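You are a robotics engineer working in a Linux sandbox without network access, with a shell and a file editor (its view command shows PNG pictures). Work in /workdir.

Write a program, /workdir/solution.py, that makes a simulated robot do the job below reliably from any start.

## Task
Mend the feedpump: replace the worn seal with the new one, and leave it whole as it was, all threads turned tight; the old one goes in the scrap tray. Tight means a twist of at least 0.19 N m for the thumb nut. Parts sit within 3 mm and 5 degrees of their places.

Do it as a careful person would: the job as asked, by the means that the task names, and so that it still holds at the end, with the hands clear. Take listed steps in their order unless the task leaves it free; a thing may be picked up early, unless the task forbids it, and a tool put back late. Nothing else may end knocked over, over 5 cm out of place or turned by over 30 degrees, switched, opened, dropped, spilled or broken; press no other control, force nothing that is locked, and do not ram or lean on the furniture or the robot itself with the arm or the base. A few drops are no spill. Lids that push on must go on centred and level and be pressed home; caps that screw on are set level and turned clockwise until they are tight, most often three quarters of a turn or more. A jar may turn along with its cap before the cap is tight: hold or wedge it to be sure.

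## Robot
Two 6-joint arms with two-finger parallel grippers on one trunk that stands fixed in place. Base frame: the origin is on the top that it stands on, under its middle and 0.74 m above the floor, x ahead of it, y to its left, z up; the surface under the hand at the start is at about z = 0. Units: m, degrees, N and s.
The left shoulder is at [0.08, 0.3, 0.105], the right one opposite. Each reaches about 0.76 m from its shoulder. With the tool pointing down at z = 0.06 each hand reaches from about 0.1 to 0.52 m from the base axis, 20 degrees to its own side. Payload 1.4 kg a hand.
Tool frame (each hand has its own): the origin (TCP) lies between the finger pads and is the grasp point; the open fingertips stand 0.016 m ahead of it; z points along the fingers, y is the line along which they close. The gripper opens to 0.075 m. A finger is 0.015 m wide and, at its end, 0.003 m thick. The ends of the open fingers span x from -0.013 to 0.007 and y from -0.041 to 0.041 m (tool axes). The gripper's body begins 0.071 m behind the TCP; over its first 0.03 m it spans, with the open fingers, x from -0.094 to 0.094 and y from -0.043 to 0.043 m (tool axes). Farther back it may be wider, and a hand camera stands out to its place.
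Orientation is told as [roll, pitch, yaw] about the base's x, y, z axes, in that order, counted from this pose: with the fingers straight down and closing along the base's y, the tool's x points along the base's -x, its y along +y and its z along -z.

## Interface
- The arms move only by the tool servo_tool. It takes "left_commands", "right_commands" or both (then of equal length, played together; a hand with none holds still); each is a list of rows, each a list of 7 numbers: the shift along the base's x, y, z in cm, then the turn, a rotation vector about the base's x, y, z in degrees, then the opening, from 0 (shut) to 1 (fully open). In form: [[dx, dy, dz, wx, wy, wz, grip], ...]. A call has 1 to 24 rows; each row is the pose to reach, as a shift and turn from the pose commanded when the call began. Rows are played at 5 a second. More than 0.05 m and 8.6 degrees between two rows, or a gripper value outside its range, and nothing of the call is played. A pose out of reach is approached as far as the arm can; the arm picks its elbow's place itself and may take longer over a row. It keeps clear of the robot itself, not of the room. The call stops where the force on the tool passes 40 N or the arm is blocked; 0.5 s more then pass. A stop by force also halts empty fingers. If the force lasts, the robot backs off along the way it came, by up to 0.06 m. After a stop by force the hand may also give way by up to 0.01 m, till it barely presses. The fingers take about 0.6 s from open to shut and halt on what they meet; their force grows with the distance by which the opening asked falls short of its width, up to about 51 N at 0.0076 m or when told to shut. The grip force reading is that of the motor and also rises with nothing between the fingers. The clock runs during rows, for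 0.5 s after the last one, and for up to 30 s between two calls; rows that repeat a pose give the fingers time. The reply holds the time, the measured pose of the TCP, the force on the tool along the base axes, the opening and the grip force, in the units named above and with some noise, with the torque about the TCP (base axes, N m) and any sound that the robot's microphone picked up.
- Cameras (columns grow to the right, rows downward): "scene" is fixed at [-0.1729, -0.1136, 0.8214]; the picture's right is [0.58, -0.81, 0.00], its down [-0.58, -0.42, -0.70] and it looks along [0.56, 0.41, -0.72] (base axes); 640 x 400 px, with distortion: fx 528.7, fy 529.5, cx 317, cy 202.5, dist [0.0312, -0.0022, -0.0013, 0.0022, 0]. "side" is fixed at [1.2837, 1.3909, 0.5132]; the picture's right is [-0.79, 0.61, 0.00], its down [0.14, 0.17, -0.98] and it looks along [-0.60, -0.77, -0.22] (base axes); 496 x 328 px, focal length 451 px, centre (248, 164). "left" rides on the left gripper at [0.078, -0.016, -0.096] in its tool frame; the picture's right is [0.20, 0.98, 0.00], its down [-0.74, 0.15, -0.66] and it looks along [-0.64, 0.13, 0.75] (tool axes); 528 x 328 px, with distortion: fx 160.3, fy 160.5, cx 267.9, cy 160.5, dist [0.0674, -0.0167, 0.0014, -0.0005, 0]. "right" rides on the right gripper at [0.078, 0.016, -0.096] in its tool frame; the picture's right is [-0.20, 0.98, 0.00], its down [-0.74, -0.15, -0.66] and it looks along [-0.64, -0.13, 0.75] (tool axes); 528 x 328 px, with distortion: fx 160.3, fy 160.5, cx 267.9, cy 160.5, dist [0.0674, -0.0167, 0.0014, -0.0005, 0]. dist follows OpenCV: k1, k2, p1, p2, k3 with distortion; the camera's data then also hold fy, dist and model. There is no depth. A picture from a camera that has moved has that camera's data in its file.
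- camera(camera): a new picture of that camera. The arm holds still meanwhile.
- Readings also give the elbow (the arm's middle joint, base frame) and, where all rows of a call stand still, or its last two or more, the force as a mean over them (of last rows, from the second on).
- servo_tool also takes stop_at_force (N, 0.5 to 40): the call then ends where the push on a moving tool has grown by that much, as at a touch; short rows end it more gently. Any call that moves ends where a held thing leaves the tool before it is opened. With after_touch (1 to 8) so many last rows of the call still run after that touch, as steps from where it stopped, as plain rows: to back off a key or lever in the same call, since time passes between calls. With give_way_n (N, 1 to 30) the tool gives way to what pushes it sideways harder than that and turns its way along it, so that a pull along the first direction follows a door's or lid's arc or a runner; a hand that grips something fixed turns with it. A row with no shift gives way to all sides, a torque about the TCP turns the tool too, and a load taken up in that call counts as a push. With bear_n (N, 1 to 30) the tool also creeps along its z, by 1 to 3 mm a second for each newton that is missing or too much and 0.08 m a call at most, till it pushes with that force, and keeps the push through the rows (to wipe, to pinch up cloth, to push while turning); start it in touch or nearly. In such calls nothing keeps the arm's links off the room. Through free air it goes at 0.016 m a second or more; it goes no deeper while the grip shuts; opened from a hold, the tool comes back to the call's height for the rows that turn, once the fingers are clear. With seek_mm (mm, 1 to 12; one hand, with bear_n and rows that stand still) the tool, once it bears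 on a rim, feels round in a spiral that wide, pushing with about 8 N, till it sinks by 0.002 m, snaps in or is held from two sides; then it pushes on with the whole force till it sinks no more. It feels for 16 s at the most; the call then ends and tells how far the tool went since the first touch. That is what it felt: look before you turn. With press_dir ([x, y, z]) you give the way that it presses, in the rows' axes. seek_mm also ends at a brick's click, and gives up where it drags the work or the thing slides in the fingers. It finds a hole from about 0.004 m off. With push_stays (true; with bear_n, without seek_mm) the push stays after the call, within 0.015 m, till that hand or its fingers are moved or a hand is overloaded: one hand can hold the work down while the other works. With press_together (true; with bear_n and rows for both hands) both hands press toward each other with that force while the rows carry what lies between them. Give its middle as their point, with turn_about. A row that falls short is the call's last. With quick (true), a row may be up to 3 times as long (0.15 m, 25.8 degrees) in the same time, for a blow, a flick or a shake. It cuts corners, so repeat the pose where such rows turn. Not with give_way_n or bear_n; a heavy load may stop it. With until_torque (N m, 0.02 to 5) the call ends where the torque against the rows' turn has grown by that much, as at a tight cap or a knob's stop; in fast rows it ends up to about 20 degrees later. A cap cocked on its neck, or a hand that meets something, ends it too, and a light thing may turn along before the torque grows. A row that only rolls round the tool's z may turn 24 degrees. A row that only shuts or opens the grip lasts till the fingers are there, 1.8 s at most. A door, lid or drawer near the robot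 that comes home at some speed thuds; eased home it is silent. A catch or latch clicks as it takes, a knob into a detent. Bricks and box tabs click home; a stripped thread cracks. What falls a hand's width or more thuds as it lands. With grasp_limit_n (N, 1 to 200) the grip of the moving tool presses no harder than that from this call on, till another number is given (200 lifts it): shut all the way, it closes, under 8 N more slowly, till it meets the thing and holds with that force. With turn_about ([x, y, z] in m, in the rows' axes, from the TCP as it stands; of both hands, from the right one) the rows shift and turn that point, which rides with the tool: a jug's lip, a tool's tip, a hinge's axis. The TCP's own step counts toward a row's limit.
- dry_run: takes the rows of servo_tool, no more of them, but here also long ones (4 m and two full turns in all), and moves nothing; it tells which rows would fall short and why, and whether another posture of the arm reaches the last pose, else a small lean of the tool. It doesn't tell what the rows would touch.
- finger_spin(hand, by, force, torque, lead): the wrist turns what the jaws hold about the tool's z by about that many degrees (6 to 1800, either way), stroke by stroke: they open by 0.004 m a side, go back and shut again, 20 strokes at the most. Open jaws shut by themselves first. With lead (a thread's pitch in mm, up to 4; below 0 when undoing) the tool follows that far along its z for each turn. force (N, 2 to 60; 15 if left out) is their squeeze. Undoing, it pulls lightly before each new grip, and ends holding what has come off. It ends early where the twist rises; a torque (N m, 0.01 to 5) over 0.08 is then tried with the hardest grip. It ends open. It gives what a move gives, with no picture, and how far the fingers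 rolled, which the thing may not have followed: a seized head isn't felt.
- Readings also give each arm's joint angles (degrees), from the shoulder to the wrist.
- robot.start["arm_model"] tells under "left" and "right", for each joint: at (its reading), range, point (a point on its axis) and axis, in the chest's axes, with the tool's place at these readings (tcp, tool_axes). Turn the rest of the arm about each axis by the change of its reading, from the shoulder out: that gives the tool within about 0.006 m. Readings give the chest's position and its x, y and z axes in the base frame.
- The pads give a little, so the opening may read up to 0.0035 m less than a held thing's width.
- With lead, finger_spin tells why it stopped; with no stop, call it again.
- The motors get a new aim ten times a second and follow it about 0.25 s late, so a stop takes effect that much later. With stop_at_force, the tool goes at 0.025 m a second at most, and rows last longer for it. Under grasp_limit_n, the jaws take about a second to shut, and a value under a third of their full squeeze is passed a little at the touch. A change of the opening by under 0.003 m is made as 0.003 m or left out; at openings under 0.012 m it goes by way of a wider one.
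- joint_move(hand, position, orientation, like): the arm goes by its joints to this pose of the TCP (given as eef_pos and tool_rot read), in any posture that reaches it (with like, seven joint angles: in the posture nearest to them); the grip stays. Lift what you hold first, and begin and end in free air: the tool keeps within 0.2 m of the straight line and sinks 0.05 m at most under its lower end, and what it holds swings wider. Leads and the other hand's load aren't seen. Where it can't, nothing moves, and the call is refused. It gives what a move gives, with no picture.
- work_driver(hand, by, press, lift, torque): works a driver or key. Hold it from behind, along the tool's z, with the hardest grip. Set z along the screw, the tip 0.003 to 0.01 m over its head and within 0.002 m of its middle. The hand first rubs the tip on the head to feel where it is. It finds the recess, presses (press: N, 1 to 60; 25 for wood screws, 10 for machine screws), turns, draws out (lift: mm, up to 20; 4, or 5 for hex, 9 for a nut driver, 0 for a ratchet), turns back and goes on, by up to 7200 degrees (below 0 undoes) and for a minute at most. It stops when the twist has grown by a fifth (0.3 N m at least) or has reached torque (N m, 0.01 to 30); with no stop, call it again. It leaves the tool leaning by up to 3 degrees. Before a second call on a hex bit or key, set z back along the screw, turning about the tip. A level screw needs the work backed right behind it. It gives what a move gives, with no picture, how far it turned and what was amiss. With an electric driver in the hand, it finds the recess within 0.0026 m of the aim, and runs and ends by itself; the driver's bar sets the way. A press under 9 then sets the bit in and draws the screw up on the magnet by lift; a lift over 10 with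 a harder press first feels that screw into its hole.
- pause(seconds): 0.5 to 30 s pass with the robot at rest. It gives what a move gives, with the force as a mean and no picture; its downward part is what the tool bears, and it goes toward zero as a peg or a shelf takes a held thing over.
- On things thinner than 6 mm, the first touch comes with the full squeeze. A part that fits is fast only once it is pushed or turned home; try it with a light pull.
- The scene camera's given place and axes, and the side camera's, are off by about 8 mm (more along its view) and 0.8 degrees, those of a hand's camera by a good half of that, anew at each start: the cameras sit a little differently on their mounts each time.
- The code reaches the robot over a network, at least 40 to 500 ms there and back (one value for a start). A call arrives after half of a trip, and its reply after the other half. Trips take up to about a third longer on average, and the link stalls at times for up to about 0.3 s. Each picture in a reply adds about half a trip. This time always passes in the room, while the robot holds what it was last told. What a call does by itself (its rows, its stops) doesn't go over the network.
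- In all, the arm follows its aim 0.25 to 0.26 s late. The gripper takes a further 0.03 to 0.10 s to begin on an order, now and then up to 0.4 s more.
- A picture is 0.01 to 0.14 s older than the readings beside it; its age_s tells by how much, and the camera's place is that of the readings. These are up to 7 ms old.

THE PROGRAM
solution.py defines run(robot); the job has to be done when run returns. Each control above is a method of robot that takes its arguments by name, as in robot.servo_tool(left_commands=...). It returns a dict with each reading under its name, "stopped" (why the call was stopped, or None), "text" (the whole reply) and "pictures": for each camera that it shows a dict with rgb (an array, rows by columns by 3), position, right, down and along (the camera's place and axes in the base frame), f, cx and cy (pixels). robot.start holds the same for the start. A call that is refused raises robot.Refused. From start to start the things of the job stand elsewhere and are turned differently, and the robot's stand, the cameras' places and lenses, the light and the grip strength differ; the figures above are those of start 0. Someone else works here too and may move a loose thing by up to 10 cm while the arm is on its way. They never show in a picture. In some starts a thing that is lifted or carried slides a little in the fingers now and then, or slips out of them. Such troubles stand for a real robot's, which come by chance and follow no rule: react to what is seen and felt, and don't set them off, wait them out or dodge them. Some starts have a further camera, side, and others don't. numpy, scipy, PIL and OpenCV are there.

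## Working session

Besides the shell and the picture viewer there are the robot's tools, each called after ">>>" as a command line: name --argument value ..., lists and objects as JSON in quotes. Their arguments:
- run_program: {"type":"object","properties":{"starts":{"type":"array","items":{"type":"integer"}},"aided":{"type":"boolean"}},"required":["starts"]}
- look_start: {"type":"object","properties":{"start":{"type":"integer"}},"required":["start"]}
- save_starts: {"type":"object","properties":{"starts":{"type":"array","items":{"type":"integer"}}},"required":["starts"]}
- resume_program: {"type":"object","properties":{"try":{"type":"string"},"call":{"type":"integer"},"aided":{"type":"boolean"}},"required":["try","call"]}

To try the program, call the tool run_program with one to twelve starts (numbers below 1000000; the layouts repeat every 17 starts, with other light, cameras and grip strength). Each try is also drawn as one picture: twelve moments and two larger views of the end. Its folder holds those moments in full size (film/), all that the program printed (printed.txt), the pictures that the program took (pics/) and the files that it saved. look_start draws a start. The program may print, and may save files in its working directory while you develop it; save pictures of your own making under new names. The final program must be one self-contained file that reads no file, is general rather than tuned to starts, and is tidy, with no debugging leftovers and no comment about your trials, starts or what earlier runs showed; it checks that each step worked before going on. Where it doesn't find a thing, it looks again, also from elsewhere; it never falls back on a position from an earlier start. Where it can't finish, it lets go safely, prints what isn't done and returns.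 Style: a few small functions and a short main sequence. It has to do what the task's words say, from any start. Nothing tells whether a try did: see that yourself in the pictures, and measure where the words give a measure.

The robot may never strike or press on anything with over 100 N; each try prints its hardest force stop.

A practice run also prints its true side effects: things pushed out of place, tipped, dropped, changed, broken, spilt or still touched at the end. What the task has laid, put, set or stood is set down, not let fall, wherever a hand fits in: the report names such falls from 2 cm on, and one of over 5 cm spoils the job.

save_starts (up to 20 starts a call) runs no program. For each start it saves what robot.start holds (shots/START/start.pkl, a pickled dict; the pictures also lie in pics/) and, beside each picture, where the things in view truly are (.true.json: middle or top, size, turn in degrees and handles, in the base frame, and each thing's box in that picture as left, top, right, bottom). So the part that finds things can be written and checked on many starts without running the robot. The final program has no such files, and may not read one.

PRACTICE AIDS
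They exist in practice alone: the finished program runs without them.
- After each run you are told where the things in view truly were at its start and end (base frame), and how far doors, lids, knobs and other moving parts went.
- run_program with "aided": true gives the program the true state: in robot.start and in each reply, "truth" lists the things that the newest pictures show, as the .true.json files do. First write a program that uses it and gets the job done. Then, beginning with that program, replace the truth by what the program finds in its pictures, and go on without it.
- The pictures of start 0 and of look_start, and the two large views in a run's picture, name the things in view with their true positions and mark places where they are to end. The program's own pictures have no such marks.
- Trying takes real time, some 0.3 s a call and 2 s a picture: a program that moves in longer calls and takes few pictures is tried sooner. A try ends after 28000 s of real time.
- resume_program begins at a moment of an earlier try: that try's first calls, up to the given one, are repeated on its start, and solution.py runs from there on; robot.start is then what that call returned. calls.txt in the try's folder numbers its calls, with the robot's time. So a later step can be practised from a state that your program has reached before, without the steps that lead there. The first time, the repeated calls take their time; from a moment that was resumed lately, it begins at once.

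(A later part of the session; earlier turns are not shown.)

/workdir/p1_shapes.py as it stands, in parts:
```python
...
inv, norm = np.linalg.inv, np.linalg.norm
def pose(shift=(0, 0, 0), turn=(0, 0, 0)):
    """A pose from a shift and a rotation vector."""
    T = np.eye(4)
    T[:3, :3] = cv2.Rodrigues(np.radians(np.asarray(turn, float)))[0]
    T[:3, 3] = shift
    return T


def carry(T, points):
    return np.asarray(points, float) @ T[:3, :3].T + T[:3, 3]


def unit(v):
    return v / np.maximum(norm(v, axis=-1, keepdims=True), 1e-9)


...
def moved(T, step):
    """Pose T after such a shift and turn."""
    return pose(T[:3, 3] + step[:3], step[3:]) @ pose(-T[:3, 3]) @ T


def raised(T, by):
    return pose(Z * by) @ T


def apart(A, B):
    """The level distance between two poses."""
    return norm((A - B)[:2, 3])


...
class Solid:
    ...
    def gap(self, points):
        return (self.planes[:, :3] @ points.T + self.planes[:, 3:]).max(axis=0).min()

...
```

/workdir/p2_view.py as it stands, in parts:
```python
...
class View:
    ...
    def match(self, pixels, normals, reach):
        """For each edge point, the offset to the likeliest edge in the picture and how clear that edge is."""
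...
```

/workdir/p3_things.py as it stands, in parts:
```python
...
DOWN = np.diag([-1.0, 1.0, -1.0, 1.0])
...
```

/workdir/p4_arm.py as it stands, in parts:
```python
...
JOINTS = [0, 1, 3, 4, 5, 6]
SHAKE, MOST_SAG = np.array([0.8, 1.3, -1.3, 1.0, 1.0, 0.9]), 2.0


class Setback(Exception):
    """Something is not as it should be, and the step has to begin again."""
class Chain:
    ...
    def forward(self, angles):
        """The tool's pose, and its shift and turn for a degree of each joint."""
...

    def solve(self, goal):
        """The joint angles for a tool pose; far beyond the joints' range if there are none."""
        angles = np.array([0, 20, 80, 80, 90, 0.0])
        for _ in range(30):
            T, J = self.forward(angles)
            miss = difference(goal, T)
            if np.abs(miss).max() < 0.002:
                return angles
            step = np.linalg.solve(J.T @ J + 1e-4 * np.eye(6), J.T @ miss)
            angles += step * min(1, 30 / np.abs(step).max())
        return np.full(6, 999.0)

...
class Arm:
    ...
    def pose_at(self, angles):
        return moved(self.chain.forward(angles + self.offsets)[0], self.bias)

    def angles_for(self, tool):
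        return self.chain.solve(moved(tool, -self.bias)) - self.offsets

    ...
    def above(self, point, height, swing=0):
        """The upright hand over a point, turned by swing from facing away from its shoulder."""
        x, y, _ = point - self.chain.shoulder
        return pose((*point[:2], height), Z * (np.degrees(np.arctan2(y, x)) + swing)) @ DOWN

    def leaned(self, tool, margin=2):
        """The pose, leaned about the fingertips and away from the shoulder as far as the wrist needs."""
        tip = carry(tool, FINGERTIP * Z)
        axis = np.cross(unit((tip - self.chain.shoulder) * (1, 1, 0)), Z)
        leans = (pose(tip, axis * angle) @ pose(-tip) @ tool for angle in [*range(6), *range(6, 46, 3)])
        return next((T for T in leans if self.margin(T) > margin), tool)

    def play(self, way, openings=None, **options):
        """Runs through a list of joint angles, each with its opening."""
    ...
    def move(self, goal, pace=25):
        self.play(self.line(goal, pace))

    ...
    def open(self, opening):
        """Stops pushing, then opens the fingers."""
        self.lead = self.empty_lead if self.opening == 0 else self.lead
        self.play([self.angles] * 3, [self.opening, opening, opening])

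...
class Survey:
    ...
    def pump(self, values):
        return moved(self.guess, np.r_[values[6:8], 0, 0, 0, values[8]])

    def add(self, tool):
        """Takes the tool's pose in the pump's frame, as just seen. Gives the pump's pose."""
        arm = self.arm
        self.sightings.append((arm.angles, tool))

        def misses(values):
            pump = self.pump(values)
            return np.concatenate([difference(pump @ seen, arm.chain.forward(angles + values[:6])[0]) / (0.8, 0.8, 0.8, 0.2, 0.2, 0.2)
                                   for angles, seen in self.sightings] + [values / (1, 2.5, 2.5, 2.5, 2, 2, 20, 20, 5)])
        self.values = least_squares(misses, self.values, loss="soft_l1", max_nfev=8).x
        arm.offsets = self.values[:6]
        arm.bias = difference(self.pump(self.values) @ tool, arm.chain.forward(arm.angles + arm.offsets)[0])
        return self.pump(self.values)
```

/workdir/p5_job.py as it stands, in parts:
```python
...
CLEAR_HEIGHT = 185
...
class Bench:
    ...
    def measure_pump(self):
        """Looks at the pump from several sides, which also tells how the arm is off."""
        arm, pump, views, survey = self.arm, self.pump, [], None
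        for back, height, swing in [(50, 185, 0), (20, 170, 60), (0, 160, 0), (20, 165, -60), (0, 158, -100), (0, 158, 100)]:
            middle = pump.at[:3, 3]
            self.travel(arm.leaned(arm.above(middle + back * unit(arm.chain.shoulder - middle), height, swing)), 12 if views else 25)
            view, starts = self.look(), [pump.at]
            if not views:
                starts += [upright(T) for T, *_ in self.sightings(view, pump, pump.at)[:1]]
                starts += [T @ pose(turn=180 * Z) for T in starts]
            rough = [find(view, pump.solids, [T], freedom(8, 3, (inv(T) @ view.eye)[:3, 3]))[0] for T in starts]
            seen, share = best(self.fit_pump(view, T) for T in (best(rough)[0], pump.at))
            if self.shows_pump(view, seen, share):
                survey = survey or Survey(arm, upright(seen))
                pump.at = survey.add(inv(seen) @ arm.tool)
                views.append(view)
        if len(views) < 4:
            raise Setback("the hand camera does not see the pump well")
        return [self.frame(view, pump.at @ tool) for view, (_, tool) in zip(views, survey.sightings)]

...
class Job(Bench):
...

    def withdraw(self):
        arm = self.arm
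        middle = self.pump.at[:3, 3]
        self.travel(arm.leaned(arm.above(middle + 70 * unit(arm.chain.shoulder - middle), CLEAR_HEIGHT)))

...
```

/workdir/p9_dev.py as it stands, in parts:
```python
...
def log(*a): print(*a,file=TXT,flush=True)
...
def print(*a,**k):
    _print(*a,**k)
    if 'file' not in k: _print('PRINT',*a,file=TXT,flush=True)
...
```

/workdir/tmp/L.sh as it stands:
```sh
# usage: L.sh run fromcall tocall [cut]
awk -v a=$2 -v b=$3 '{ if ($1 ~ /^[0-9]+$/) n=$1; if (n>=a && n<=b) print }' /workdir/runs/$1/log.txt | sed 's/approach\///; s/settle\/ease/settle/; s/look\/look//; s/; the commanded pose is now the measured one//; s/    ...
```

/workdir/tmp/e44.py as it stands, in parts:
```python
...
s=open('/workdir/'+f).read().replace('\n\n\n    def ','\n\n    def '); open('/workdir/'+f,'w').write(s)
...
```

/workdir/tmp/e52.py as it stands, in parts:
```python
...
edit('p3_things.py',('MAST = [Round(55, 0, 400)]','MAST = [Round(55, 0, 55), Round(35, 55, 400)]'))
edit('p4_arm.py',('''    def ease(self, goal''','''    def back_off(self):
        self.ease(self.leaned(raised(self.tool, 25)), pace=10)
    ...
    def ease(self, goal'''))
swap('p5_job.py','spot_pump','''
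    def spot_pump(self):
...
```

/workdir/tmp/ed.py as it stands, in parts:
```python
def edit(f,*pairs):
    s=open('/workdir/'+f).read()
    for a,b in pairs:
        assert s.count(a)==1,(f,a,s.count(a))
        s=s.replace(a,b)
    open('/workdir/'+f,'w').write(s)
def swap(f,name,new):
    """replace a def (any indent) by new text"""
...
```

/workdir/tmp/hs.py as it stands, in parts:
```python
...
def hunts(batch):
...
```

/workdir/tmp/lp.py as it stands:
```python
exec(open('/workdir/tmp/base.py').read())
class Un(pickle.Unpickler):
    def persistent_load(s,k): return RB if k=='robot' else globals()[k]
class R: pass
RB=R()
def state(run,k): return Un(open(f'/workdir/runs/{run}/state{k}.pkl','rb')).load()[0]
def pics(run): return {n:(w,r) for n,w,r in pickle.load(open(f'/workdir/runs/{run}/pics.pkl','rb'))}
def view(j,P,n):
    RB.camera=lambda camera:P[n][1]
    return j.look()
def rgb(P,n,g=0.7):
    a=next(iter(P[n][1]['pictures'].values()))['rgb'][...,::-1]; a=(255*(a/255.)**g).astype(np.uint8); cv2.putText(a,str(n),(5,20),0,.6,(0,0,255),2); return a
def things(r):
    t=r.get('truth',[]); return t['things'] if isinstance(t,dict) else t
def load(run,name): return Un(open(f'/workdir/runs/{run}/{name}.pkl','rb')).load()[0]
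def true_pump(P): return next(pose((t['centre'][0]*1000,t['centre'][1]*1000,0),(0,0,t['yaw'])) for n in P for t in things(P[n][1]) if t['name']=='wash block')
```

```bash
cd /workdir/tmp; cat > e53.py <<'E'
from ed import *
edit('p4_arm.py',
('SHAKE, MOST_SAG = np.array([0.8, 1.3, -1.3, 1.0, 1.0, 0.9]), 2.0','SHAKE, MOST_SAG = np.array([0.8, 1.3, -1.3, 1.0, 1.0, 0.9]), 2.0\nDROOP, MIDDLE_REACH = 0.0135, 280'),
('''    def solve(self, goal):''','''    def droop(self, tool, offsets):
        """How much lower the tool hangs than at middle reach: a soft shoulder gives the more, the farther the arm reaches."""
        return -DROOP * offsets[1] * (apart(tool, pose(self.shoulder)) - MIDDLE_REACH)

    def bent(self, angles, offsets):
        """The tool's pose when the joints are off their readings by these offsets."""
        tool = self.forward(angles + offsets)[0]
        return raised(tool, -self.droop(tool, offsets))

    def solve(self, goal):'''),
('moved(self.chain.forward(angles + self.offsets)[0], self.bias)','moved(self.chain.bent(angles, self.offsets), self.bias)'),
('''        return self.chain.solve(moved(tool, -self.bias)) - self.offsets''','''        tool = moved(tool, -self.bias)
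        return self.chain.solve(raised(tool, self.chain.droop(tool, self.offsets))) - self.offsets'''),
('arm.chain.forward(angles + values[:6])[0])','arm.chain.bent(angles, values[:6]))'),
('arm.chain.forward(arm.angles + arm.offsets)[0])','arm.chain.bent(arm.angles, arm.offsets))'))
swap('p5_job.py','travel','''
    def go(self, goal, room):
        """Goes up, across and down to the goal. Tells whether there was a way."""
        arm, route = self.arm, self.route(goal, room) or self.route(goal, 4)
        if route:
            up, over, way = route
            if up:
                arm.move(arm.pose_at(way[0]), self.pace)
            arm.play(way[1:])
            if over:
                arm.move(goal, self.pace)
        return bool(route)

    def over_pump(self, back, height=CLEAR_HEIGHT, swing=0):
        """The hand over the pump, drawn back by so much toward its shoulder."""
        arm, middle = self.arm, self.pump.at[:3, 3]
        return arm.leaned(arm.above(middle + back * unit(arm.chain.shoulder - middle), height, swing))

    def travel(self, goal, room=12):
        """Goes to the goal; by way of the pump where there is no straight way."""
        if not (self.go(goal, room) or self.go(self.over_pump(20), room) and self.go(goal, room)):
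            raise Setback("the hand finds no clear way")
''')
swap('p5_job.py','withdraw','''
    def withdraw(self):
        self.travel(self.over_pump(70))
''')
edit('p5_job.py',('''            middle = pump.at[:3, 3]
            self.travel(arm.leaned(arm.above(middle + back * unit(arm.chain.shoulder - middle), height, swing)), 12 if views else 25)
''','''            self.travel(self.over_pump(back, height, swing), 12 if views else 25)
'''))
E
python3 e53.py; cat hs.py C.sh R.py; cat k2.py; python3 R.py 030 200
```

```text
# offline set of hunts: (job, part, near, views, truth)
exec(open('/workdir/tmp/lp.py').read())
import re
V=lambda s:np.array([float(x) for x in s.split()])
def hunts(batch):
    out=[]
    for f in sorted(glob.glob(f'/workdir/runs/{batch}_start*/log.txt')):
        run=f.split('/')[-2]; cur=None; tr={}; ns=[]; k=0; near=None; moved_=None
        for l in open(f):
            if l.startswith('==== cycle'): w=l.split(); cur=int(w[2]); name=' '.join(w[3:5]); k=0; ns=[]
            if 'TRUTH' in l:
                for t in l.split('TRUTH ')[1].split('; '):
                    n=t[:t.index(' [')]; new=[V(x) for x in re.findall(r'\[(.*?)\]',t)]
                    if cur and n==name:
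                        for u in new:
                            if all(np.abs(u-o)[[0,1,2,4]].max()>2 for o in tr.get(n,[])): moved_=u
                    tr[n]=new
            if l.startswith('INJECT'): near=V(re.findall(r'\[(.*?)\]',l)[0]); moved_=None
            if '. free_spot' in l: near=V(re.findall(r'\[(.*?)\]',l)[0])
            if cur and ' PIC ' in l and 'lookouts' in l: ns.append(int(l.split()[0]))
            if cur and ('. hunt' in l or 'nowhere to be seen' in l) and ns:
                k+=1
                if moved_ is not None: out.append(dict(run=run,cycle=cur,k=k,name=name,ns=ns,near=near,truth=moved_,key='%s.%d.%d'%(run[9:],cur,k)))
                ns=[]
                if '. hunt' in l: near=V(re.findall(r'\[(.*?)\]',l)[0])
    return out
def rebuild(j0):
    RB.start=None; j=Job(RB); j.arm=j0.arm; j.pump.at=j0.pump.at; j.tray.at=j0.tray.at; j.obstacles=[o for o in j0.obstacles if o.name not in('thumb nut','clamp bar','pump head','seal collar')]
    A=lambda q:[*q.nuts,q.bar,q.head,q.collar,q.worn_seal,q.new_seal]; M=dict(zip(A(j0),A(j)))
    for o,p in M.items(): p.at=o.at
    j.things=[j.pump,j.tray]+[M[o] for o in j0.things if o in M]+[o for o in j0.things if o.name=='leaflet']; j.set_fitted([M[o] for o in j0.fitted]); return j
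_P={}
def load(h,most=99):
    if h['run'] not in _P: _P.clear(); _P[h['run']]=pics(h['run'])
    P=_P[h['run']]; j=rebuild(Un(open(f"/workdir/runs/{h['run']}/cycle{h['cycle']}.pkl",'rb')).load()[0])
    part=[p for p in j.things if p.name==h['name']][-1]; near=j.pump.at@pose(h['near'])
    j.lose(part,near,apart(near,j.pump.at@part.seat)<90); vs=[]
    for n in h['ns'][:most]:
        j.arm.width=38; j.arm.bias=np.zeros(6); v=view(j,P,n); seen,share=j.fit_pump(v,j.pump.at)
        if j.shows_pump(v,seen,share): j.frame(v,j.pump.at@inv(seen)@j.arm.tool)
        v.n=n; vs.append(v)
    return j,part,near,vs
python3 c5.py $1 0 "$2" $3 > c5_0.txt 2>&1 & python3 c5.py $1 1 "$2" $3 > c5_1.txt 2>&1; wait; cat c5_0.txt c5_1.txt
import sys,re,glob,numpy as np
V=lambda s:np.array([float(x) for x in s.split()])
for f in sorted(glob.glob(f'/workdir/runs/{sys.argv[1]}_start*/log.txt')):
    cur=None; tr={}
    for l in open(f):
        if l.startswith('==== cycle'): cur=l.split()[2:]; name=' '.join(cur[1:3]); ev=[]; inj=False; before=None
        if 'TRUTH' in l:
            for t in l.split('TRUTH ')[1].split('; '):
                n=t[:t.index(' [')]; new=[V(x) for x in re.findall(r'\[(.*?)\]',t)]
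                if cur and inj and n==name:
                    for u in new:
                        if all(np.abs(u-o)[[0,1,2,4]].max()>4 for o in tr.get(n,[])) and (not ev or ev[-1][0]!='H'or 1): ev.append('(%.0f,%.0f,%.0f t%.0f)'%tuple(u[[0,1,2,4]]))
                tr[n]=new
        if l.startswith('INJECT'): inj=True
        if cur and '. hunt' in l:
            a,b=[V(x) for x in re.findall(r'\[(.*?)\]',l)]; R=np.radians(b); ev.append('H[%.0f,%.0f t%.0f]'%(a[0],a[1],np.degrees(np.arccos(np.cos(R[0])*np.cos(R[1])))))
        if cur and l.startswith('PRINT') and 'injected' not in l: ev.append('!'+l.split(': ',1)[1].strip().replace('the fingers ','').replace('stopped in row','')[:14])
        if l.startswith('RESULT'):
            w=l.split()
            if 'FAIL' in l or len(sys.argv)>2: print(f.split('/')[-2][9:],w[1],cur[3],w[-4],'%s-%s'%(w[-2],w[-1]),' '.join(ev)[:int(sys.argv[2]) if len(sys.argv)>2 else 330])
            cur=None
exec(open('/workdir/tmp/lp.py').read())
SIDEWAYS=[pose(Z*30,X*a) for a in (90,-90)]
H=[Box(38.8,19.8,0,40,[circle(3.4,(x,0,z)) for x in STUDS for z in (0,40)]+[circle(11.5,0*Z)]),*(Placed(Round(r,a,b),T) for T in SIDEWAYS for r,a,b in ((7,20,25.5),(4.6,25.5,31)))]
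ims=[]
rs=Rotation.random(150,random_state=0).as_rotvec(degrees=True)
for s,n in ((38,268),(38,304),(47,316),(45,330),(37,347),(47,359),(39,283),(39,137)):
    run='030_start%d'%s; P=pics(run); j=load(run,'cycle1'); W=j.pump.at@inv(true_pump(P)); n=next(k for k in P if k>=n)
    name='clamp bar' if (s,n)==(39,137) or n<200 else 'pump head'; S=H if name=='pump head' else BAR; m=S[0].corners.mean(0)
    t=next(t for t in things(P[n][1]) if t['name']==name); v=view(j,P,n); v.screens=v.screens[:1]; p=carry(W,1000*np.array(t['centre']))
    cands=[pose(p)@pose(turn=W[:3,:3]@Z*0)@pose(turn=Z*(t['yaw']+np.degrees(np.arctan2(W[1,0],W[0,0]))))@pose(turn=Y*b)@pose(turn=X*a)@pose(-m) for a in range(-180,180,8) for b in range(-90,91,8)]
    cands=[T for T in cands if abs(tilt(T)-t['tilt'])<5][::3]
    T,sh=find(v,S,cands,freedom(4,4,m),most=6)[0]; print(s,n,sh,tilt(T),t['tilt'],t['yaw'])
    e=v.edges(S,T); mark=circle(1,(28,0,S[0].corners[:,2].max()*(carry(inv(T),v.eye[:3,3])[2]>0)))
    ims.append(draw(v,[(e,T),(mark,T)],s=2,half=100))
cv2.imwrite('o.png',np.vstack([np.hstack(ims[:4]),np.hstack(ims[4:])]))
34 1 B FAIL 132-169 (1,-12,115 t90) H[1,-5 t50] !find no way to !find no way to !find no way to !find no way to !find no way to
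36 1 B FAIL 134-206 (-107,-57,5 t180) H[-108,-59 t0] !did not get do !missed the cla H[-107,-57 t0] !something is i !something is i !something is i
36 2 A FAIL 227-267 (-183,-13,20 t0) H[-180,-12 t0] !something is i !something is i !something is i !something is i !something is i
37 1 A ok 132-172 H[122,-99 t0]
37 2 A ok 172-214 H[122,-100 t0]
37 3 B FAIL 235-603 (56,155,27 t64) H[5,-2 t0] !missed the pum !the pump head  !the pump head  !the pump head  !the pump head 
38 1 A ok 130-170 H[102,-96 t0]
38 2 A ok 170-210 H[103,-98 t0]
38 3 B FAIL 231-580 (-32,-4,115 t37) H[-1,6 t0] !missed the pum (-28,4,114 t37) (-29,-2,111 t7) (-30,-0,110 t12) (-30,-1,110 t3) (-28,-1,110 t9) (-30,-3,111 t20) (-29,1,110 t6) (-31,3,111 t16) (-26,1,110 t13) (-28,-2,110
39 1 A ok 135-178 (74,-115,5 t0) H[74,-116 t0] (77,-124,5 t0)
39 2 B FAIL 178-262 (47,-73,5 t0) H[48,-73 t0] !missed the cla (41,-68,5 t0) H[41,-68 t0] !missed the cla H[38,-68 t0] !find no way to !find no way to !find no way to
39 3 A ok 279-320 H[-146,-122 t0] (-146,-120,54 t1) (-147,-119,20 t0)
39 4 B ok 320-386 (-121,-122,40 t36) ! 4 (left hand) (-137,-117,38 t31) !something is i (-150,-119,29 t5) (-146,-118,20 t0) H[-144,-117 t0] (-146,-119,54 t1) (-148,-118,20 t0)
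39 5 A ok 401-441 (18,-116,5 t0) H[18,-115 t0] (37,-143,5 t0)
39 6 B ok 441-487 (27,-106,5 t0) H[27,-106 t0] (36,-144,5 t0)
41 1 A ok 132-174 H[82,-122 t0]
41 2 A ok 174-215 H[81,-120 t0]
41 3 B FAIL 234-283 ! 20 (left hand (-12,-1,152 t37) ! 9 (left hand) !a pose is out  !a pose is out  !a pose is out 
42 1 B FAIL 132-179 (-88,-62,13 t90) H[-42,185 t35] !find no way to !find no way to !find no way to !find no way to !find no way to
42 2 B FAIL 196-226 ! 5 (left hand) !something is i !something is i !something is i !something is i
43 1 B FAIL 133-281 (-24,-58,36 t90) H[-32,33 t14] H[-35,213 t29] ! 2 (left hand) H[75,214 t36] !find no way to !find no way to !find no way to !find no way to
43 2 B FAIL 300-324 !something is i !something is i !something is i !something is i !something is i !something is i
43 3 A FAIL 342-376 !something is i !something is i !something is i !something is i !something is i !something is i
44 1 A ok 130-166 H[-144,-97 t0]
44 2 A ok 166-202 H[-140,-101 t0]
44 3 B FAIL 223-564 (-62,146,27 t64) H[-1,0 t0] !missed the pum !the pump head  !the pump head  !the pump head  !the pump head 
45 1 A ok 132-175 (72,-110,5 t0) H[74,-111 t0] (78,-122,5 t0)
45 2 B ok 175-228 (41,-137,5 t0) H[42,-137 t0] (77,-121,5 t0)
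45 3 B FAIL 248-596 (-117,-106,39 t90) H[-4,-1 t0] !missed the pum (-126,-106,42 t101) (-115,-96,43 t90) (-124,-120,39 t90) !the pump head  (-148,-131,39 t90) !the pump head  (-154,-123,39 t90) !the pump head  (-170,-139
47 1 B ok 130-206 (-61,-115,5 t0) H[-61,-115 t0] (100,-98,5 t0) H[100,-98 t0]
47 2 B FAIL 206-239 (65,-174,5 t0) H[65,-175 t0] !find no way to !find no way to !find no way to !find no way to !find no way to
47 3 B FAIL 257-415 (-122,-124,40 t87) !something is i (-108,-122,44 t110) (-70,-122,20 t180) H[-71,-117 t0] (-145,-125,58 t178) (-146,-124,20 t180) H[-142,-122 t0] (-143,-126,54 t179)
47 4 B FAIL 431-490 H[3,2 t28] H[-144,24 t0]
49 1 B ok 131-199 (-65,-72,5 t0) H[-65,-72 t0] (28,-90,5 t0) H[28,-90 t0] (-84,-114,5 t0)
49 2 A ok 199-233 H[-84,-114 t0]
49 3 B FAIL 254-336 (-27,-1,110 t16) H[-21,-5 t16] (-189,-108,59 t2) (-199,-111,20 t0) H[-198,-121 t0] !the hand finds !the hand finds !something is i !something is i !something is i
```

```bash
cd /workdir/tmp; python3 k2.py; cat c5.py; python3 - <<'E'
exec(open('hs.py').read())
for b in ('030','029'):
  for h in hunts(b):
    if h['name'] in('pump head','clamp bar'): print(b,h['key'],h['name'][-4:],h['truth'].round(),len(h['ns']))
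E
```

```text
38 268 0.658015251159668 36.205586471124946 37 -148.0
38 304 0.6270772814750671 19.844055630844498 20 143.0
47 316 0.536392867565155 178.92439632656072 180 44.0
45 330 0.5347676873207092 89.91214665056104 90 -117.0
37 347 0.4142725467681885 63.255713129587186 64 168.0
47 359 0.5135331153869629 178.5626851190671 180 44.0
39 284 0.700707733631134 1.528802723013145 0 -135.0
39 139 0.8324297070503235 1.431151796703122 0 -135.0
# usage: c5.py batch half [filter-expr] [views]
exec(open('/workdir/tmp/hs.py').read())
if os.environ.get('PATCH'): exec(open(os.environ['PATCH']).read())
H=[h for h in hunts(sys.argv[1]) if abs(h['truth'][:2]).max()<320 and h['truth'][2]>0 and h['k']<4 and not (h['run']=='029_start23' and h['cycle']>3)]
H=[h for h in H if eval(sys.argv[3],dict(h=h,t=h['truth'],k=h['key']))]
half=int(sys.argv[2]); H=H[:len(H)//2] if half==0 else H[len(H)//2:]
good=0
for h in H:
    j,part,near,vs=load(h,int(sys.argv[4]) if len(sys.argv)>4 else 6); t0=time.time(); R=[]; left=list(vs)
    j.lookouts=lambda p:[left.pop(0) for _ in range(min(3,len(left)))]
    rank=j.rank; j.rank=lambda *a:(R.append(rank(*a)),R[-1])[1]
    try: j.hunt(part,near); found=True
    except Setback: found=False
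    T,score=best(R[-1],(near,0)); q=inv(j.pump.at)@T; e=carry(q,Z*part.height/2)-h['truth'][:3]; dt=abs(tilt(q)-h['truth'][4])
    if part.name!='thumb nut' and part.name!='pump head': dt=min(dt,abs(180-tilt(q)-h['truth'][4]))
    ok=norm(e)<(10 if norm(h['truth'][:2])<160 else 18) and dt<15
    wrong=max([s for U,s in R[-1] if norm(carry(inv(j.pump.at)@U,Z*part.height/2)-h['truth'][:3])>20],default=0)
    good+=ok and found
    print(h['key'],h['name'][-4:],h['truth'][[0,1,2,4]].round().astype(int),'OK' if ok and found else 'weak' if ok else 'WRONG' if found else 'none','%.2f other %.2f'%(score,wrong),'' if ok else '%s t%.0f'%(e.round(),tilt(q)),'v%d/%d %.0fs'%(len(vs)-len(left),len(vs),time.time()-t0),flush=True)
print('good',good,'of',len(H))
030 34.1.1  bar [  1. -12. 115.   4.  90.] 6
030 36.1.1  bar [-107.  -57.    5.   99.  180.] 6
030 36.1.2  bar [-105.  -57.    5.   98.  180.] 3
030 36.2.1 head [-183.  -13.   20.   24.    0.] 3
030 37.3.1 head [ 56. 155.  27. -57.  64.] 9
030 37.3.2 head [ 56. 155.  27. -57.  64.] 28
030 37.3.3 head [ 56. 155.  27. -57.  64.] 28
030 37.3.4 head [ 56. 155.  27. -57.  64.] 28
030 37.3.5 head [ 56. 155.  27. -57.  64.] 28
030 38.3.1 head [-32.  -4. 115. -13.  37.] 9
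030 38.3.2 head [-28.  -3. 110. -79.   7.] 27
030 39.1.1  bar [  74. -115.    5.   -1.    0.] 3
030 39.2.1  bar [ 47. -73.   5.   1.   0.] 6
030 39.2.2  bar [ 41. -68.   5.   0.   0.] 3
030 39.2.3  bar [ 38. -69.   5.   0.   0.] 3
030 39.3.1 head [-146. -121.   20.   -1.    0.] 3
030 39.4.1 head [-146. -118.   20.   -1.    0.] 3
030 42.1.1  bar [-88. -62.  13. 111.  90.] 9
030 43.1.1  bar [-24. -58.  36.  90.  90.] 15
030 43.1.2  bar [-24. -58.  36.  90.  90.] 12
030 43.1.3  bar [-24. -58.  36.  90.  90.] 16
030 44.1.1  bar [-146.  -93.    5.   -3.    0.] 3
030 44.2.1  bar [-143.  -98.    5.   -5.    0.] 3
030 44.3.1 head [-62. 146.  27. -83.  64.] 6
030 44.3.2 head [-62. 146.  27. -83.  64.] 28
030 44.3.3 head [-62. 146.  27. -83.  64.] 31
030 44.3.4 head [-62. 146.  27. -83.  64.] 28
030 44.3.5 head [-62. 146.  27. -83.  64.] 28
030 45.1.1  bar [  72. -110.    5.    1.    0.] 3
030 45.2.1  bar [  41. -137.    5.   -2.    0.] 6
030 45.3.1 head [-117. -106.   39.   18.   90.] 9
030 45.3.2 head [-124. -120.   39.   -1.   90.] 28
030 45.3.3 head [-148. -131.   39.   20.   90.] 28
030 45.3.4 head [-154. -123.   39.   44.   90.] 28
030 45.3.5 head [-166. -123.   20.  -88.  180.] 15
030 47.1.1  bar [ -61. -115.    5. -166.    0.] 6
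030 47.1.2  bar [ 100.  -98.    5. -180.    0.] 3
030 47.2.1  bar [  65. -174.    5. -150.    0.] 4
030 47.3.1 head [ -70. -122.   20.  179.  180.] 30
030 47.3.2 head [-146. -124.   20. -180.  180.] 3
030 49.1.1  bar [-65. -72.   5.  -3.   0.] 5
030 49.1.2  bar [ 28. -90.   5.  -5.   0.] 5
030 49.3.1 head [-27.  -1. 110.  -6.  16.] 6
030 49.3.2 head [-199. -111.   20.    1.    0.] 4
```

View /workdir/tmp/o.png

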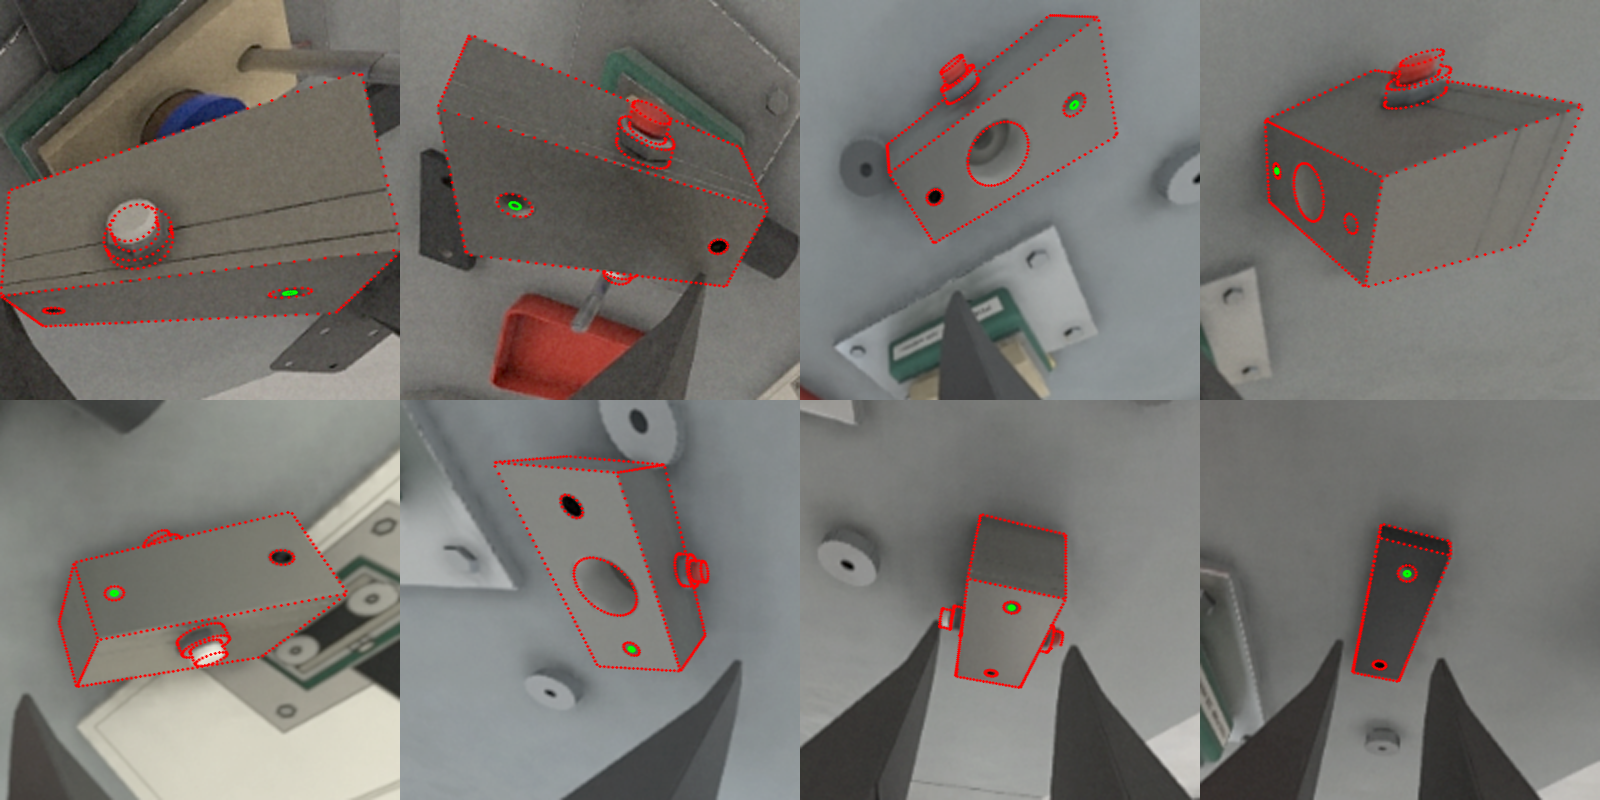

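```bash
cd /workdir/tmp; sh L.sh 030_start41 268 283 210 "rank" | tail -22; grep -n -B2 "passed its limit" ../runs/030_start4[23]/log.txt | grep -v PRINT | cut -c1-220; sh L.sh 030_start39 186 262 200 "rank|travel|fit_pump|settle" | head -40
```

```text
271 PIC recover/retrieve/hunt/lookouts/ | TRUTH seal collar [ 0. -0. 85. 0. 0.]
 . fit_pump 0.61 [-6.4 -4. -1.3 -0.7 -0.3 0.1]
272 t885 recover/retrieve/hunt/lookouts/travel [ 1. -119.1 80.5][ -0.2 0.4 131.7] F [3 1 1] w38.0 g0 
273 PIC recover/retrieve/hunt/lookouts/ 
 . fit_pump 0.61 [-4.8 -3.2 3.2 0.7 -0.2 0.3]
274 t894 recover/retrieve/hunt/lookouts/travel/move [ 0.9 -119.4 110.7][ -0.3 0.4 131.8] F [ 0 1 -2] w38.0 g0 
275 t897 recover/retrieve/hunt/lookouts/travel [ -0.1 -118.8 100.5][ 0.1 0. -138.5] F [2 0 0] w38.0 g0 
276 t898 recover/retrieve/hunt/lookouts/travel/move [ -0.2 -119.2 82.8][ 0. 0. -138.3] F [3 0 2] w38.0 g0 
277 PIC recover/retrieve/hunt/lookouts/ 
 . fit_pump 0.44 [ 0.7 0.7 1.8 0.1 -0. 0.3]
278 t908 recover/retrieve/hunt/lookouts/travel/move [ 0.2 -119. 112.4][ 0.3 0.1 -138.3] F [ 0 1 -2] w38.0 g0 
279 t913 recover/retrieve/hunt/lookouts/travel [ 22. -149.3 113.5][ -0.3 0. 119.8] F [0 0 0] w38.0 g0 
280 t918 recover/retrieve/hunt/lookouts/travel [ -1.1 -121.2 114.3][-0.3 0.3 42.6] F [-1 0 -1] w38.0 g0 
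281 t919 recover/retrieve/hunt/lookouts/travel/move [ -1.2 -120.1 83.8][ 0.2 0.2 42.5] F [ 0 -1 2] w38.0 g0 
282 PIC recover/retrieve/hunt/lookouts/ | TRUTH pump head [-10.6 -0.7 151. -42. 34. ]
 . fit_pump 0.74 [-4.5 -2.5 3.8 0.5 0.1 0. ]
283 t930 recover/retrieve/hunt/lookouts/travel [ 36.7 -168. 112.6][-20.6 7.5 66.1] F [-1 1 0] w33.9 g0 stopped in row 9 (left hand): the force on the tool passed its limit at 62 N (the readings are from after t
PRINT cycle: stopped in row 9 (left hand): the force on the tool passed its limit at 62 N (the readings are from after the stop)
PRINT cycle: a pose is out of reach
PRINT cycle: a pose is out of reach
PRINT cycle: a pose is out of reach
RESULT 3 pump head FAIL calls 234 283
186 t582 step/pick_up/hold/hold/shut [ 87.8 -119.7 13.6][ -0.1 -14.9 179.9] F [0 0 0] w25.0 g57 
 . hold clamp bar part in tool [-3.8 -0. 19. ]
187 t584 step/lift/move [ 87.9 -119.5 29.3][ -0. -14.9 179.8] F [ 0 0 -2] w25.0 g56 
 . free_spot [ 80. -120. 0.][ 0. 0. -0.]
INJECT clamp bar 84 [ 52.1 -68.2 105.6][-0. -0.1 0. ]
PRINT cycle: the held thing left the tool (injected)
194 t600 recover/get_clear/open [ 68. -82.7 112.6][ 0.2 -14.8 180. ] F [1 0 1] w38.0 g0 
195 t601 recover/get_clear/rise/move [ 68. -82.6 133.6][ -0.3 -14.9 -179.9] F [ 0 1 -2] w38.0 g0 
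198 PIC recover/retrieve/hunt/lookouts/ | TRUTH clamp bar [ 47.4 -72.8 5. 1. 0. ]
202 PIC recover/retrieve/hunt/lookouts/ 
207 PIC recover/retrieve/hunt/lookouts/ 
210 PIC recover/retrieve/hunt/lookouts/ 
212 PIC recover/retrieve/hunt/lookouts/ 
214 PIC recover/retrieve/hunt/lookouts/ 
 . hunt clamp bar [ 47.8 -73.1 0. ][0. 0. 1.7]
 . righting_grip [ 79.7 -83.7 18.9][ 0. 20. -13.3] comf -1.9 rest tilt 0
220 PIC step/pick_up/put_right/look_at/ 
 . check clamp bar True [0.64, 0.46, 0.58, 0.64, 0.64, 0.64] [ 47.2 -71.1 -3.1][0. 0. 1.5]
221 t723 step/pick_up/put_right/touch_down/ease [ 77.4 -76.5 22.7][ 1.1 21.7 -13.4] F [-5 0 11] w37.8 g0 
 . touch_down 6.9
222 t724 step/pick_up/put_right/hold/hold/shut [ 75.5 -74.2 23.5][ 1.7 22.3 -13. ] F [-3 1 7] w0.0 g44 
223 t726 step/pick_up/put_right/hold/hold/open [ 74.1 -74. 24.4][ 1.7 22.8 -13.2] F [ 0 1 -2] w38.0 g0 
PRINT cycle: the fingers missed the clamp bar
224 t727 recover/get_clear/open [ 74. -73.8 24.6][ 1.7 22.8 -13.2] F [-1 -1 -1] w49.0 g0 
225 t728 recover/get_clear/rise/move [ 73.3 -74.7 46.9][ 1.6 22.8 -13.2] F [ 0 0 -2] w49.0 g0 
229 PIC recover/retrieve/hunt/lookouts/ | TRUTH clamp bar [ 41. -67.9 5. 0. 0. ]
232 PIC recover/retrieve/hunt/lookouts/ 
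237 PIC recover/retrieve/hunt/lookouts/ 
 . hunt clamp bar [ 41. -68. 0.][0. 0. 0.3]
 . righting_grip [ 72.6 -79.4 18.7][ 0. -20. 165.3] comf -6.1 rest tilt 0
243 PIC step/pick_up/put_right/look_at/ 
 . check clamp bar True [0.8, 0.81, 0.19, 0.79, 0.82, 0.57] [ 43.5 -65.3 -0.9][ 0. 0. -0.]
244 t807 step/pick_up/put_right/touch_down/ease [ 74.2 -76.3 22.8][ 0. -20.7 164.5] F [-3 2 11] w37.7 g0 
 . touch_down 5.0
245 t808 step/pick_up/put_right/hold/hold/shut [ 72.7 -74.8 23.3][ -0.2 -21.2 164.7] F [-2 2 8] w0.0 g44 
246 t810 step/pick_up/put_right/hold/hold/open [ 72.6 -74.3 24.5][ -0.3 -21.3 164.7] F [-2 1 -1] w38.0 g0 
PRINT cycle: the fingers missed the clamp bar
247 t812 recover/get_clear/open [ 72.5 -76.3 24.8][ 0.3 -21.2 164.6] F [-1 1 1] w48.8 g0 
248 t813 recover/get_clear/rise/move [ 72.1 -77.2 46.7][ 0.5 -21.2 164.6] F [ 0 -1 -1] w49.0 g0 
252 PIC recover/retrieve/hunt/lookouts/ | TRUTH wash block [ 322. 201. 54. -135. 0.]; pump head [ 0. -0. 82. 1. 0.]; clamp bar [ 37.5 -68.6 5. 0. 0. ]
```

```bash
cd /workdir/tmp; sh L.sh 030_start41 250 268 210 "rank|PIC" | tail -22; grep -n -B3 "stopped in row" ../runs/030_start4[23]/log.txt | grep -v PRINT | cut -c1-230 | head -20; grep -E "^(280|281|282|283|284) " ../runs/030_start41/calls.txt | cut -c1-600; cat q7.py 2>/dev/null
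```

```text
251 t793 step/set_down/bring/travel/move [ 28.1 9.6 171.4][ -3.4 -21.2 -179.1] F [2 1 0] w40.3 g52 
PRINT cycle: the held thing left the tool (injected)
252 t794 recover/get_clear/lift/move [ 27.9 9.5 173.5][ -1.9 -20.9 -179.7] F [ -2 5 -13] w39.7 g49 
253 t797 recover/get_clear/lift/settle [ 27. 10.1 174.5][ -1.8 -21. -179.2] F [ 1 1 -8] w39.7 g49 
254 t800 recover/get_clear/lift/settle [ 24.7 8.5 178.1][ -2.1 -21.5 -179.3] F [ 2 2 -10] w39.7 g49 
255 t803 recover/get_clear/lift/settle [ 24.1 8.3 179.7][ -2.3 -22.1 -179.1] F [ 4 4 -12] w39.7 g49 
256 t806 recover/get_clear/lift/settle [ 23.8 8.1 181. ][ -2.5 -22.2 -179.1] F [ 4 4 -15] w39.7 g49 
 . settle lead [ 0.8 -2.7 -2.1 0.8 -3.2 -0.2] miss [ 1.9 4.2 -2.4 1.3 -0.1 0.3]
 . free_spot [-140. -120. 0.][0. 0. 0.]
257 t812 recover/get_clear/set_down/bring/travel [ -97.5 -102.4 158.5][ -7.2 -22. -179.6] F [0 0 1] w0.0 g37 stopped in row 20 (left hand): the held thing left the tool ['stopped in row 20 (left hand): the held
PRINT cycle: stopped in row 20 (left hand): the held thing left the tool
258 t814 recover/get_clear/open [ -97.4 -101.9 158.5][ -7.4 -21.9 -179.6] F [ 0 -1 0] w38.0 g0 
259 t815 recover/get_clear/rise/move [ -97.6 -101.4 182. ][ -7.6 -22.3 -179.5] F [-2 -1 -2] w38.0 g0 
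260 t817 recover/retrieve/hunt/lookouts/travel [-126.7 -100.6 81. ][ 0.4 0.4 148.8] F [-4 -2 -1] w38.0 g0 
 . fit_pump 0.44 [-5. -1.9 -1.7 0.7 0.1 -0.1]
262 t827 recover/retrieve/hunt/lookouts/travel [-129.4 -99.5 78. ][ 0.9 -0.1 -122. ] F [5 1 1] w38.0 g0 
 . fit_pump 0.41 [-0.9 -2.3 0. -0.3 0.1 0. ]
264 t839 recover/retrieve/hunt/lookouts/travel [-129. -100.3 77.6][-0.7 0. 59.5] F [0 1 0] w38.0 g0 
 . fit_pump 0.64 [-7.5 -3.6 0.2 0.5 -0.2 -0.1]
266 t850 recover/retrieve/hunt/lookouts/travel [-171.8 -71.2 81.1][ 0.2 -0.5 148. ] F [-5 -1 -1] w38.0 g0 
 . fit_pump 0.54 [-4.9 -0.4 -0.6 -0.1 0.2 -0.4]
268 t860 recover/retrieve/hunt/lookouts/travel [-170.5 -73.3 77.8][ 0.9 -0. -121.8] F [0 0 0] w38.0 g0 
../runs/030_start42/log.txt-313-215 t713 recover/get_clear/lift/move [ 32.4   1.4 179.1][  -2.5  -20.7 -179. ] F [-3  2 -7] w40.6 g52  
../runs/030_start42/log.txt-314-     . free_spot [-160. -120.    0.][ 0.  0. -0.]
../runs/030_start42/log.txt-315-216 t718 recover/get_clear/set_down/bring/travel [ -4.  -36.2 168.1][-23.9   0.7 171.5] F [ -4 -29  14] w41.3 g53  
../runs/030_start42/log.txt:316:217 t720 recover/get_clear/set_down/bring/travel/move [  9.5 -30.7 166.1][-30.7   2.8 171. ] F [-1 -5 -1] w40.6 g51 stopped in row 5 (left hand): the arm was blocked; the commanded pose is now the m
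--
../runs/030_start43/log.txt-339-236 t908 recover/retrieve/put_right/look_at/hunt/lookouts/travel [-47.6 248.7  88.5][ -0.2 -16.1 107. ] F [-5  3 -2] w38.1 g0  
../runs/030_start43/log.txt-340-237 PIC recover/retrieve/put_right/look_at/hunt/lookouts/look/look 
../runs/030_start43/log.txt-341-     . fit_pump 0.00 [0. 0. 0. 0. 0. 0.]
../runs/030_start43/log.txt:342:238 t914 recover/retrieve/put_right/look_at/hunt/lookouts/travel [-48.2 254.5  57.5][ -0.9 -14.5 109.2] F [ 5 -1  1] w37.8 g0 stopped in row 2 (left hand): the arm was blocked (upper arm on somethin
280 917.8 s servo_tool
281 919.1 s servo_tool
282 919.5 s camera
283 930.4 s servo_tool
284 936.0 s servo_tool
```

```bash
cd /workdir/tmp; cat > q7.py <<'E'
exec(open('lp.py').read())
import re
def pts(ch,angles):
    T=np.eye(4);P=[]
    for point,axis,angle in zip(ch.points,ch.axes,angles-ch.at):
        P.append(carry(T,point)); jt=pose(point,axis*angle); jt[:3,3]-=jt[:3,:3]@point; T=T@jt
    return np.array(P+[(T@ch.tool)[:3,3]])
def scan(run,st,lo=0,hi=1e9,show=False):
    j=load(run,st); arm=j.arm; arm.bias*=0; out=[]
    for a in open(f'/workdir/runs/{run}/log.txt'):
        m=re.findall(r'\[([^\]]*)\]',a)
        if not re.match(r'\d+ t\d',a) or not lo<=int(a.split()[0])<=hi or 'measure_pump' in a or 'begin' in a or 'spot' in a: continue
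        p=np.array(m[0].split(),float); e=np.array(m[1].split(),float)
        T=pose(p); T[:3,:3]=Rotation.from_euler('xyz',e,degrees=True).as_matrix(); T=j.pump.at@T@DOWN; an=arm.angles_for(T)
        P=pts(arm.chain,an); r=norm((P-arm.chain.shoulder)[:,:2],axis=1)
        line=np.vstack([np.linspace(P[1],P[2],12),np.linspace(P[2],P[3],12)]); g=min(s.gap(carry(inv(j.pump.at),line)) for s in j.pump.solids)
        if show: print(a.split()[0],an.round(),r.round(),round(g))
        if an[0]<900: out.append((r[-1],r[4],an[1],an[2],g))
    return np.array(out)
scan('030_start41','cycle1',278,284,True); scan('030_start43','cycle1',230,239,True)
for d in sorted(glob.glob('/workdir/runs/03[12]_start*')):
    try: o=scan(d.split('/')[-1],'state1',20); print(d[-12:],o.min(0).round(),o.max(0).round())
    except Exception as e: pass
E
python3 q7.py
```

```text
278 [-11. -18. 123.  77.  89.  76.] [  0.  20.  61. 191. 228. 188. 179.] 183
279 [  4. -18. 123.  77.  89. -10.] [  0.  20.  62. 190. 228. 187. 141.] 179
280 [ 17. -18. 122.  78.  89. -75.] [  0.  20.  62. 190. 227. 187. 177.] 177
281 [ 17. -18. 129.  70.  89. -75.] [  0.  20.  61. 189. 227. 187. 177.] 177
283 [ 12.  -8. 121.  90.  84. -57.] [  0.  20.  17. 232. 240. 190. 118.] 178
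284 [ 11.  -8. 121.  89.  84. -56.] [  0.  20.  17. 232. 241. 191. 119.] 178
231 [ 26.  42.  56.  65.  76. -43.] [  0.  20. 196. 447. 507. 479. 489.] 108
232 [ 26.  41.  61.  60.  76. -43.] [  0.  20. 195. 447. 507. 480. 489.] 109
233 [ 26.  41.  61.  60.  75. -42.] [  0.  20. 192. 444. 505. 479. 490.] 110
234 [ 25.  41.  61.  60.  74. -42.] [  0.  20. 193. 446. 506. 479. 489.] 110
236 [ 999. 1001.  996.  996.  997.  998.] [  0.  20. 239. 255. 172. 220. 342.] 125
238 [ 999. 1001.  996.  996.  997.  998.] [  0.  20. 239. 255. 172. 220. 342.] 125
239 [ 999. 1001.  996.  996.  997.  998.] [  0.  20. 239. 255. 172. 220. 342.] 125
031_start200 [145. 176. -32.  58. 114.] [418. 488.  41. 150. 179.]
031_start202 [183. 210. -23.  54. 107.] [389. 440.  31. 138. 114.]
031_start203 [164. 218. -23.  72. 124.] [377. 415.  27. 144. 194.]
031_start204 [201. 250. -15.  45. 119.] [453. 518.  53. 139. 196.]
031_start205 [120. 170. -33.  71. 130.] [378. 414.  26. 151. 197.]
031_start206 [134. 172. -31.  71. 130.] [396. 427.  24. 151. 183.]
031_start207 [135. 200. -25.  68. 128.] [385. 425.  28. 146. 194.]
031_start208 [142. 177. -32.  52. 112.] [430. 504.  46. 150. 179.]
031_start209 [133. 159. -35.  58. 130.] [397. 465.  37. 150. 188.]
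031_start210 [133. 135. -41.  44. 128.] [451. 507.  47. 150. 187.]
031_start211 [103. 169. -32.  62. 115.] [382. 453.  35. 150. 199.]
032_start108 [227. 264.  -9.  28. 125.] [492. 514.  49. 136. 181.]
032_start201 [154. 179. -30.  56. 106.] [436. 505.  47. 149. 183.]
032_start202 [249. 282. -10.  35. 107.] [417. 440.  31. 121. 114.]
032_start212 [156. 222. -19.  37. 113.] [452. 495.  44. 143. 149.]
032_start213 [157. 187. -29.  35.  91.] [470. 526.  53. 148. 175.]
032_start214 [160. 201. -25.  60.  98.] [447. 460.  34. 146. 115.]
032_start215 [151. 193. -29.  37. 130.] [490. 532.  57. 149. 184.]
032_start216 [154. 190. -30.  55. 133.] [456. 476.  36. 149. 187.]
032_start217 [161. 191. -27.  62. 127.] [417. 451.  33. 147. 179.]
032_start218 [154. 187. -29.  56. 100.] [438. 506.  47. 149. 175.]
032_start219 [149. 231. -17.  41.  87.] [487. 530.  56. 141. 124.]
032_start220 [156. 204. -24.  72. 131.] [379. 419.  28. 145. 195.]
```

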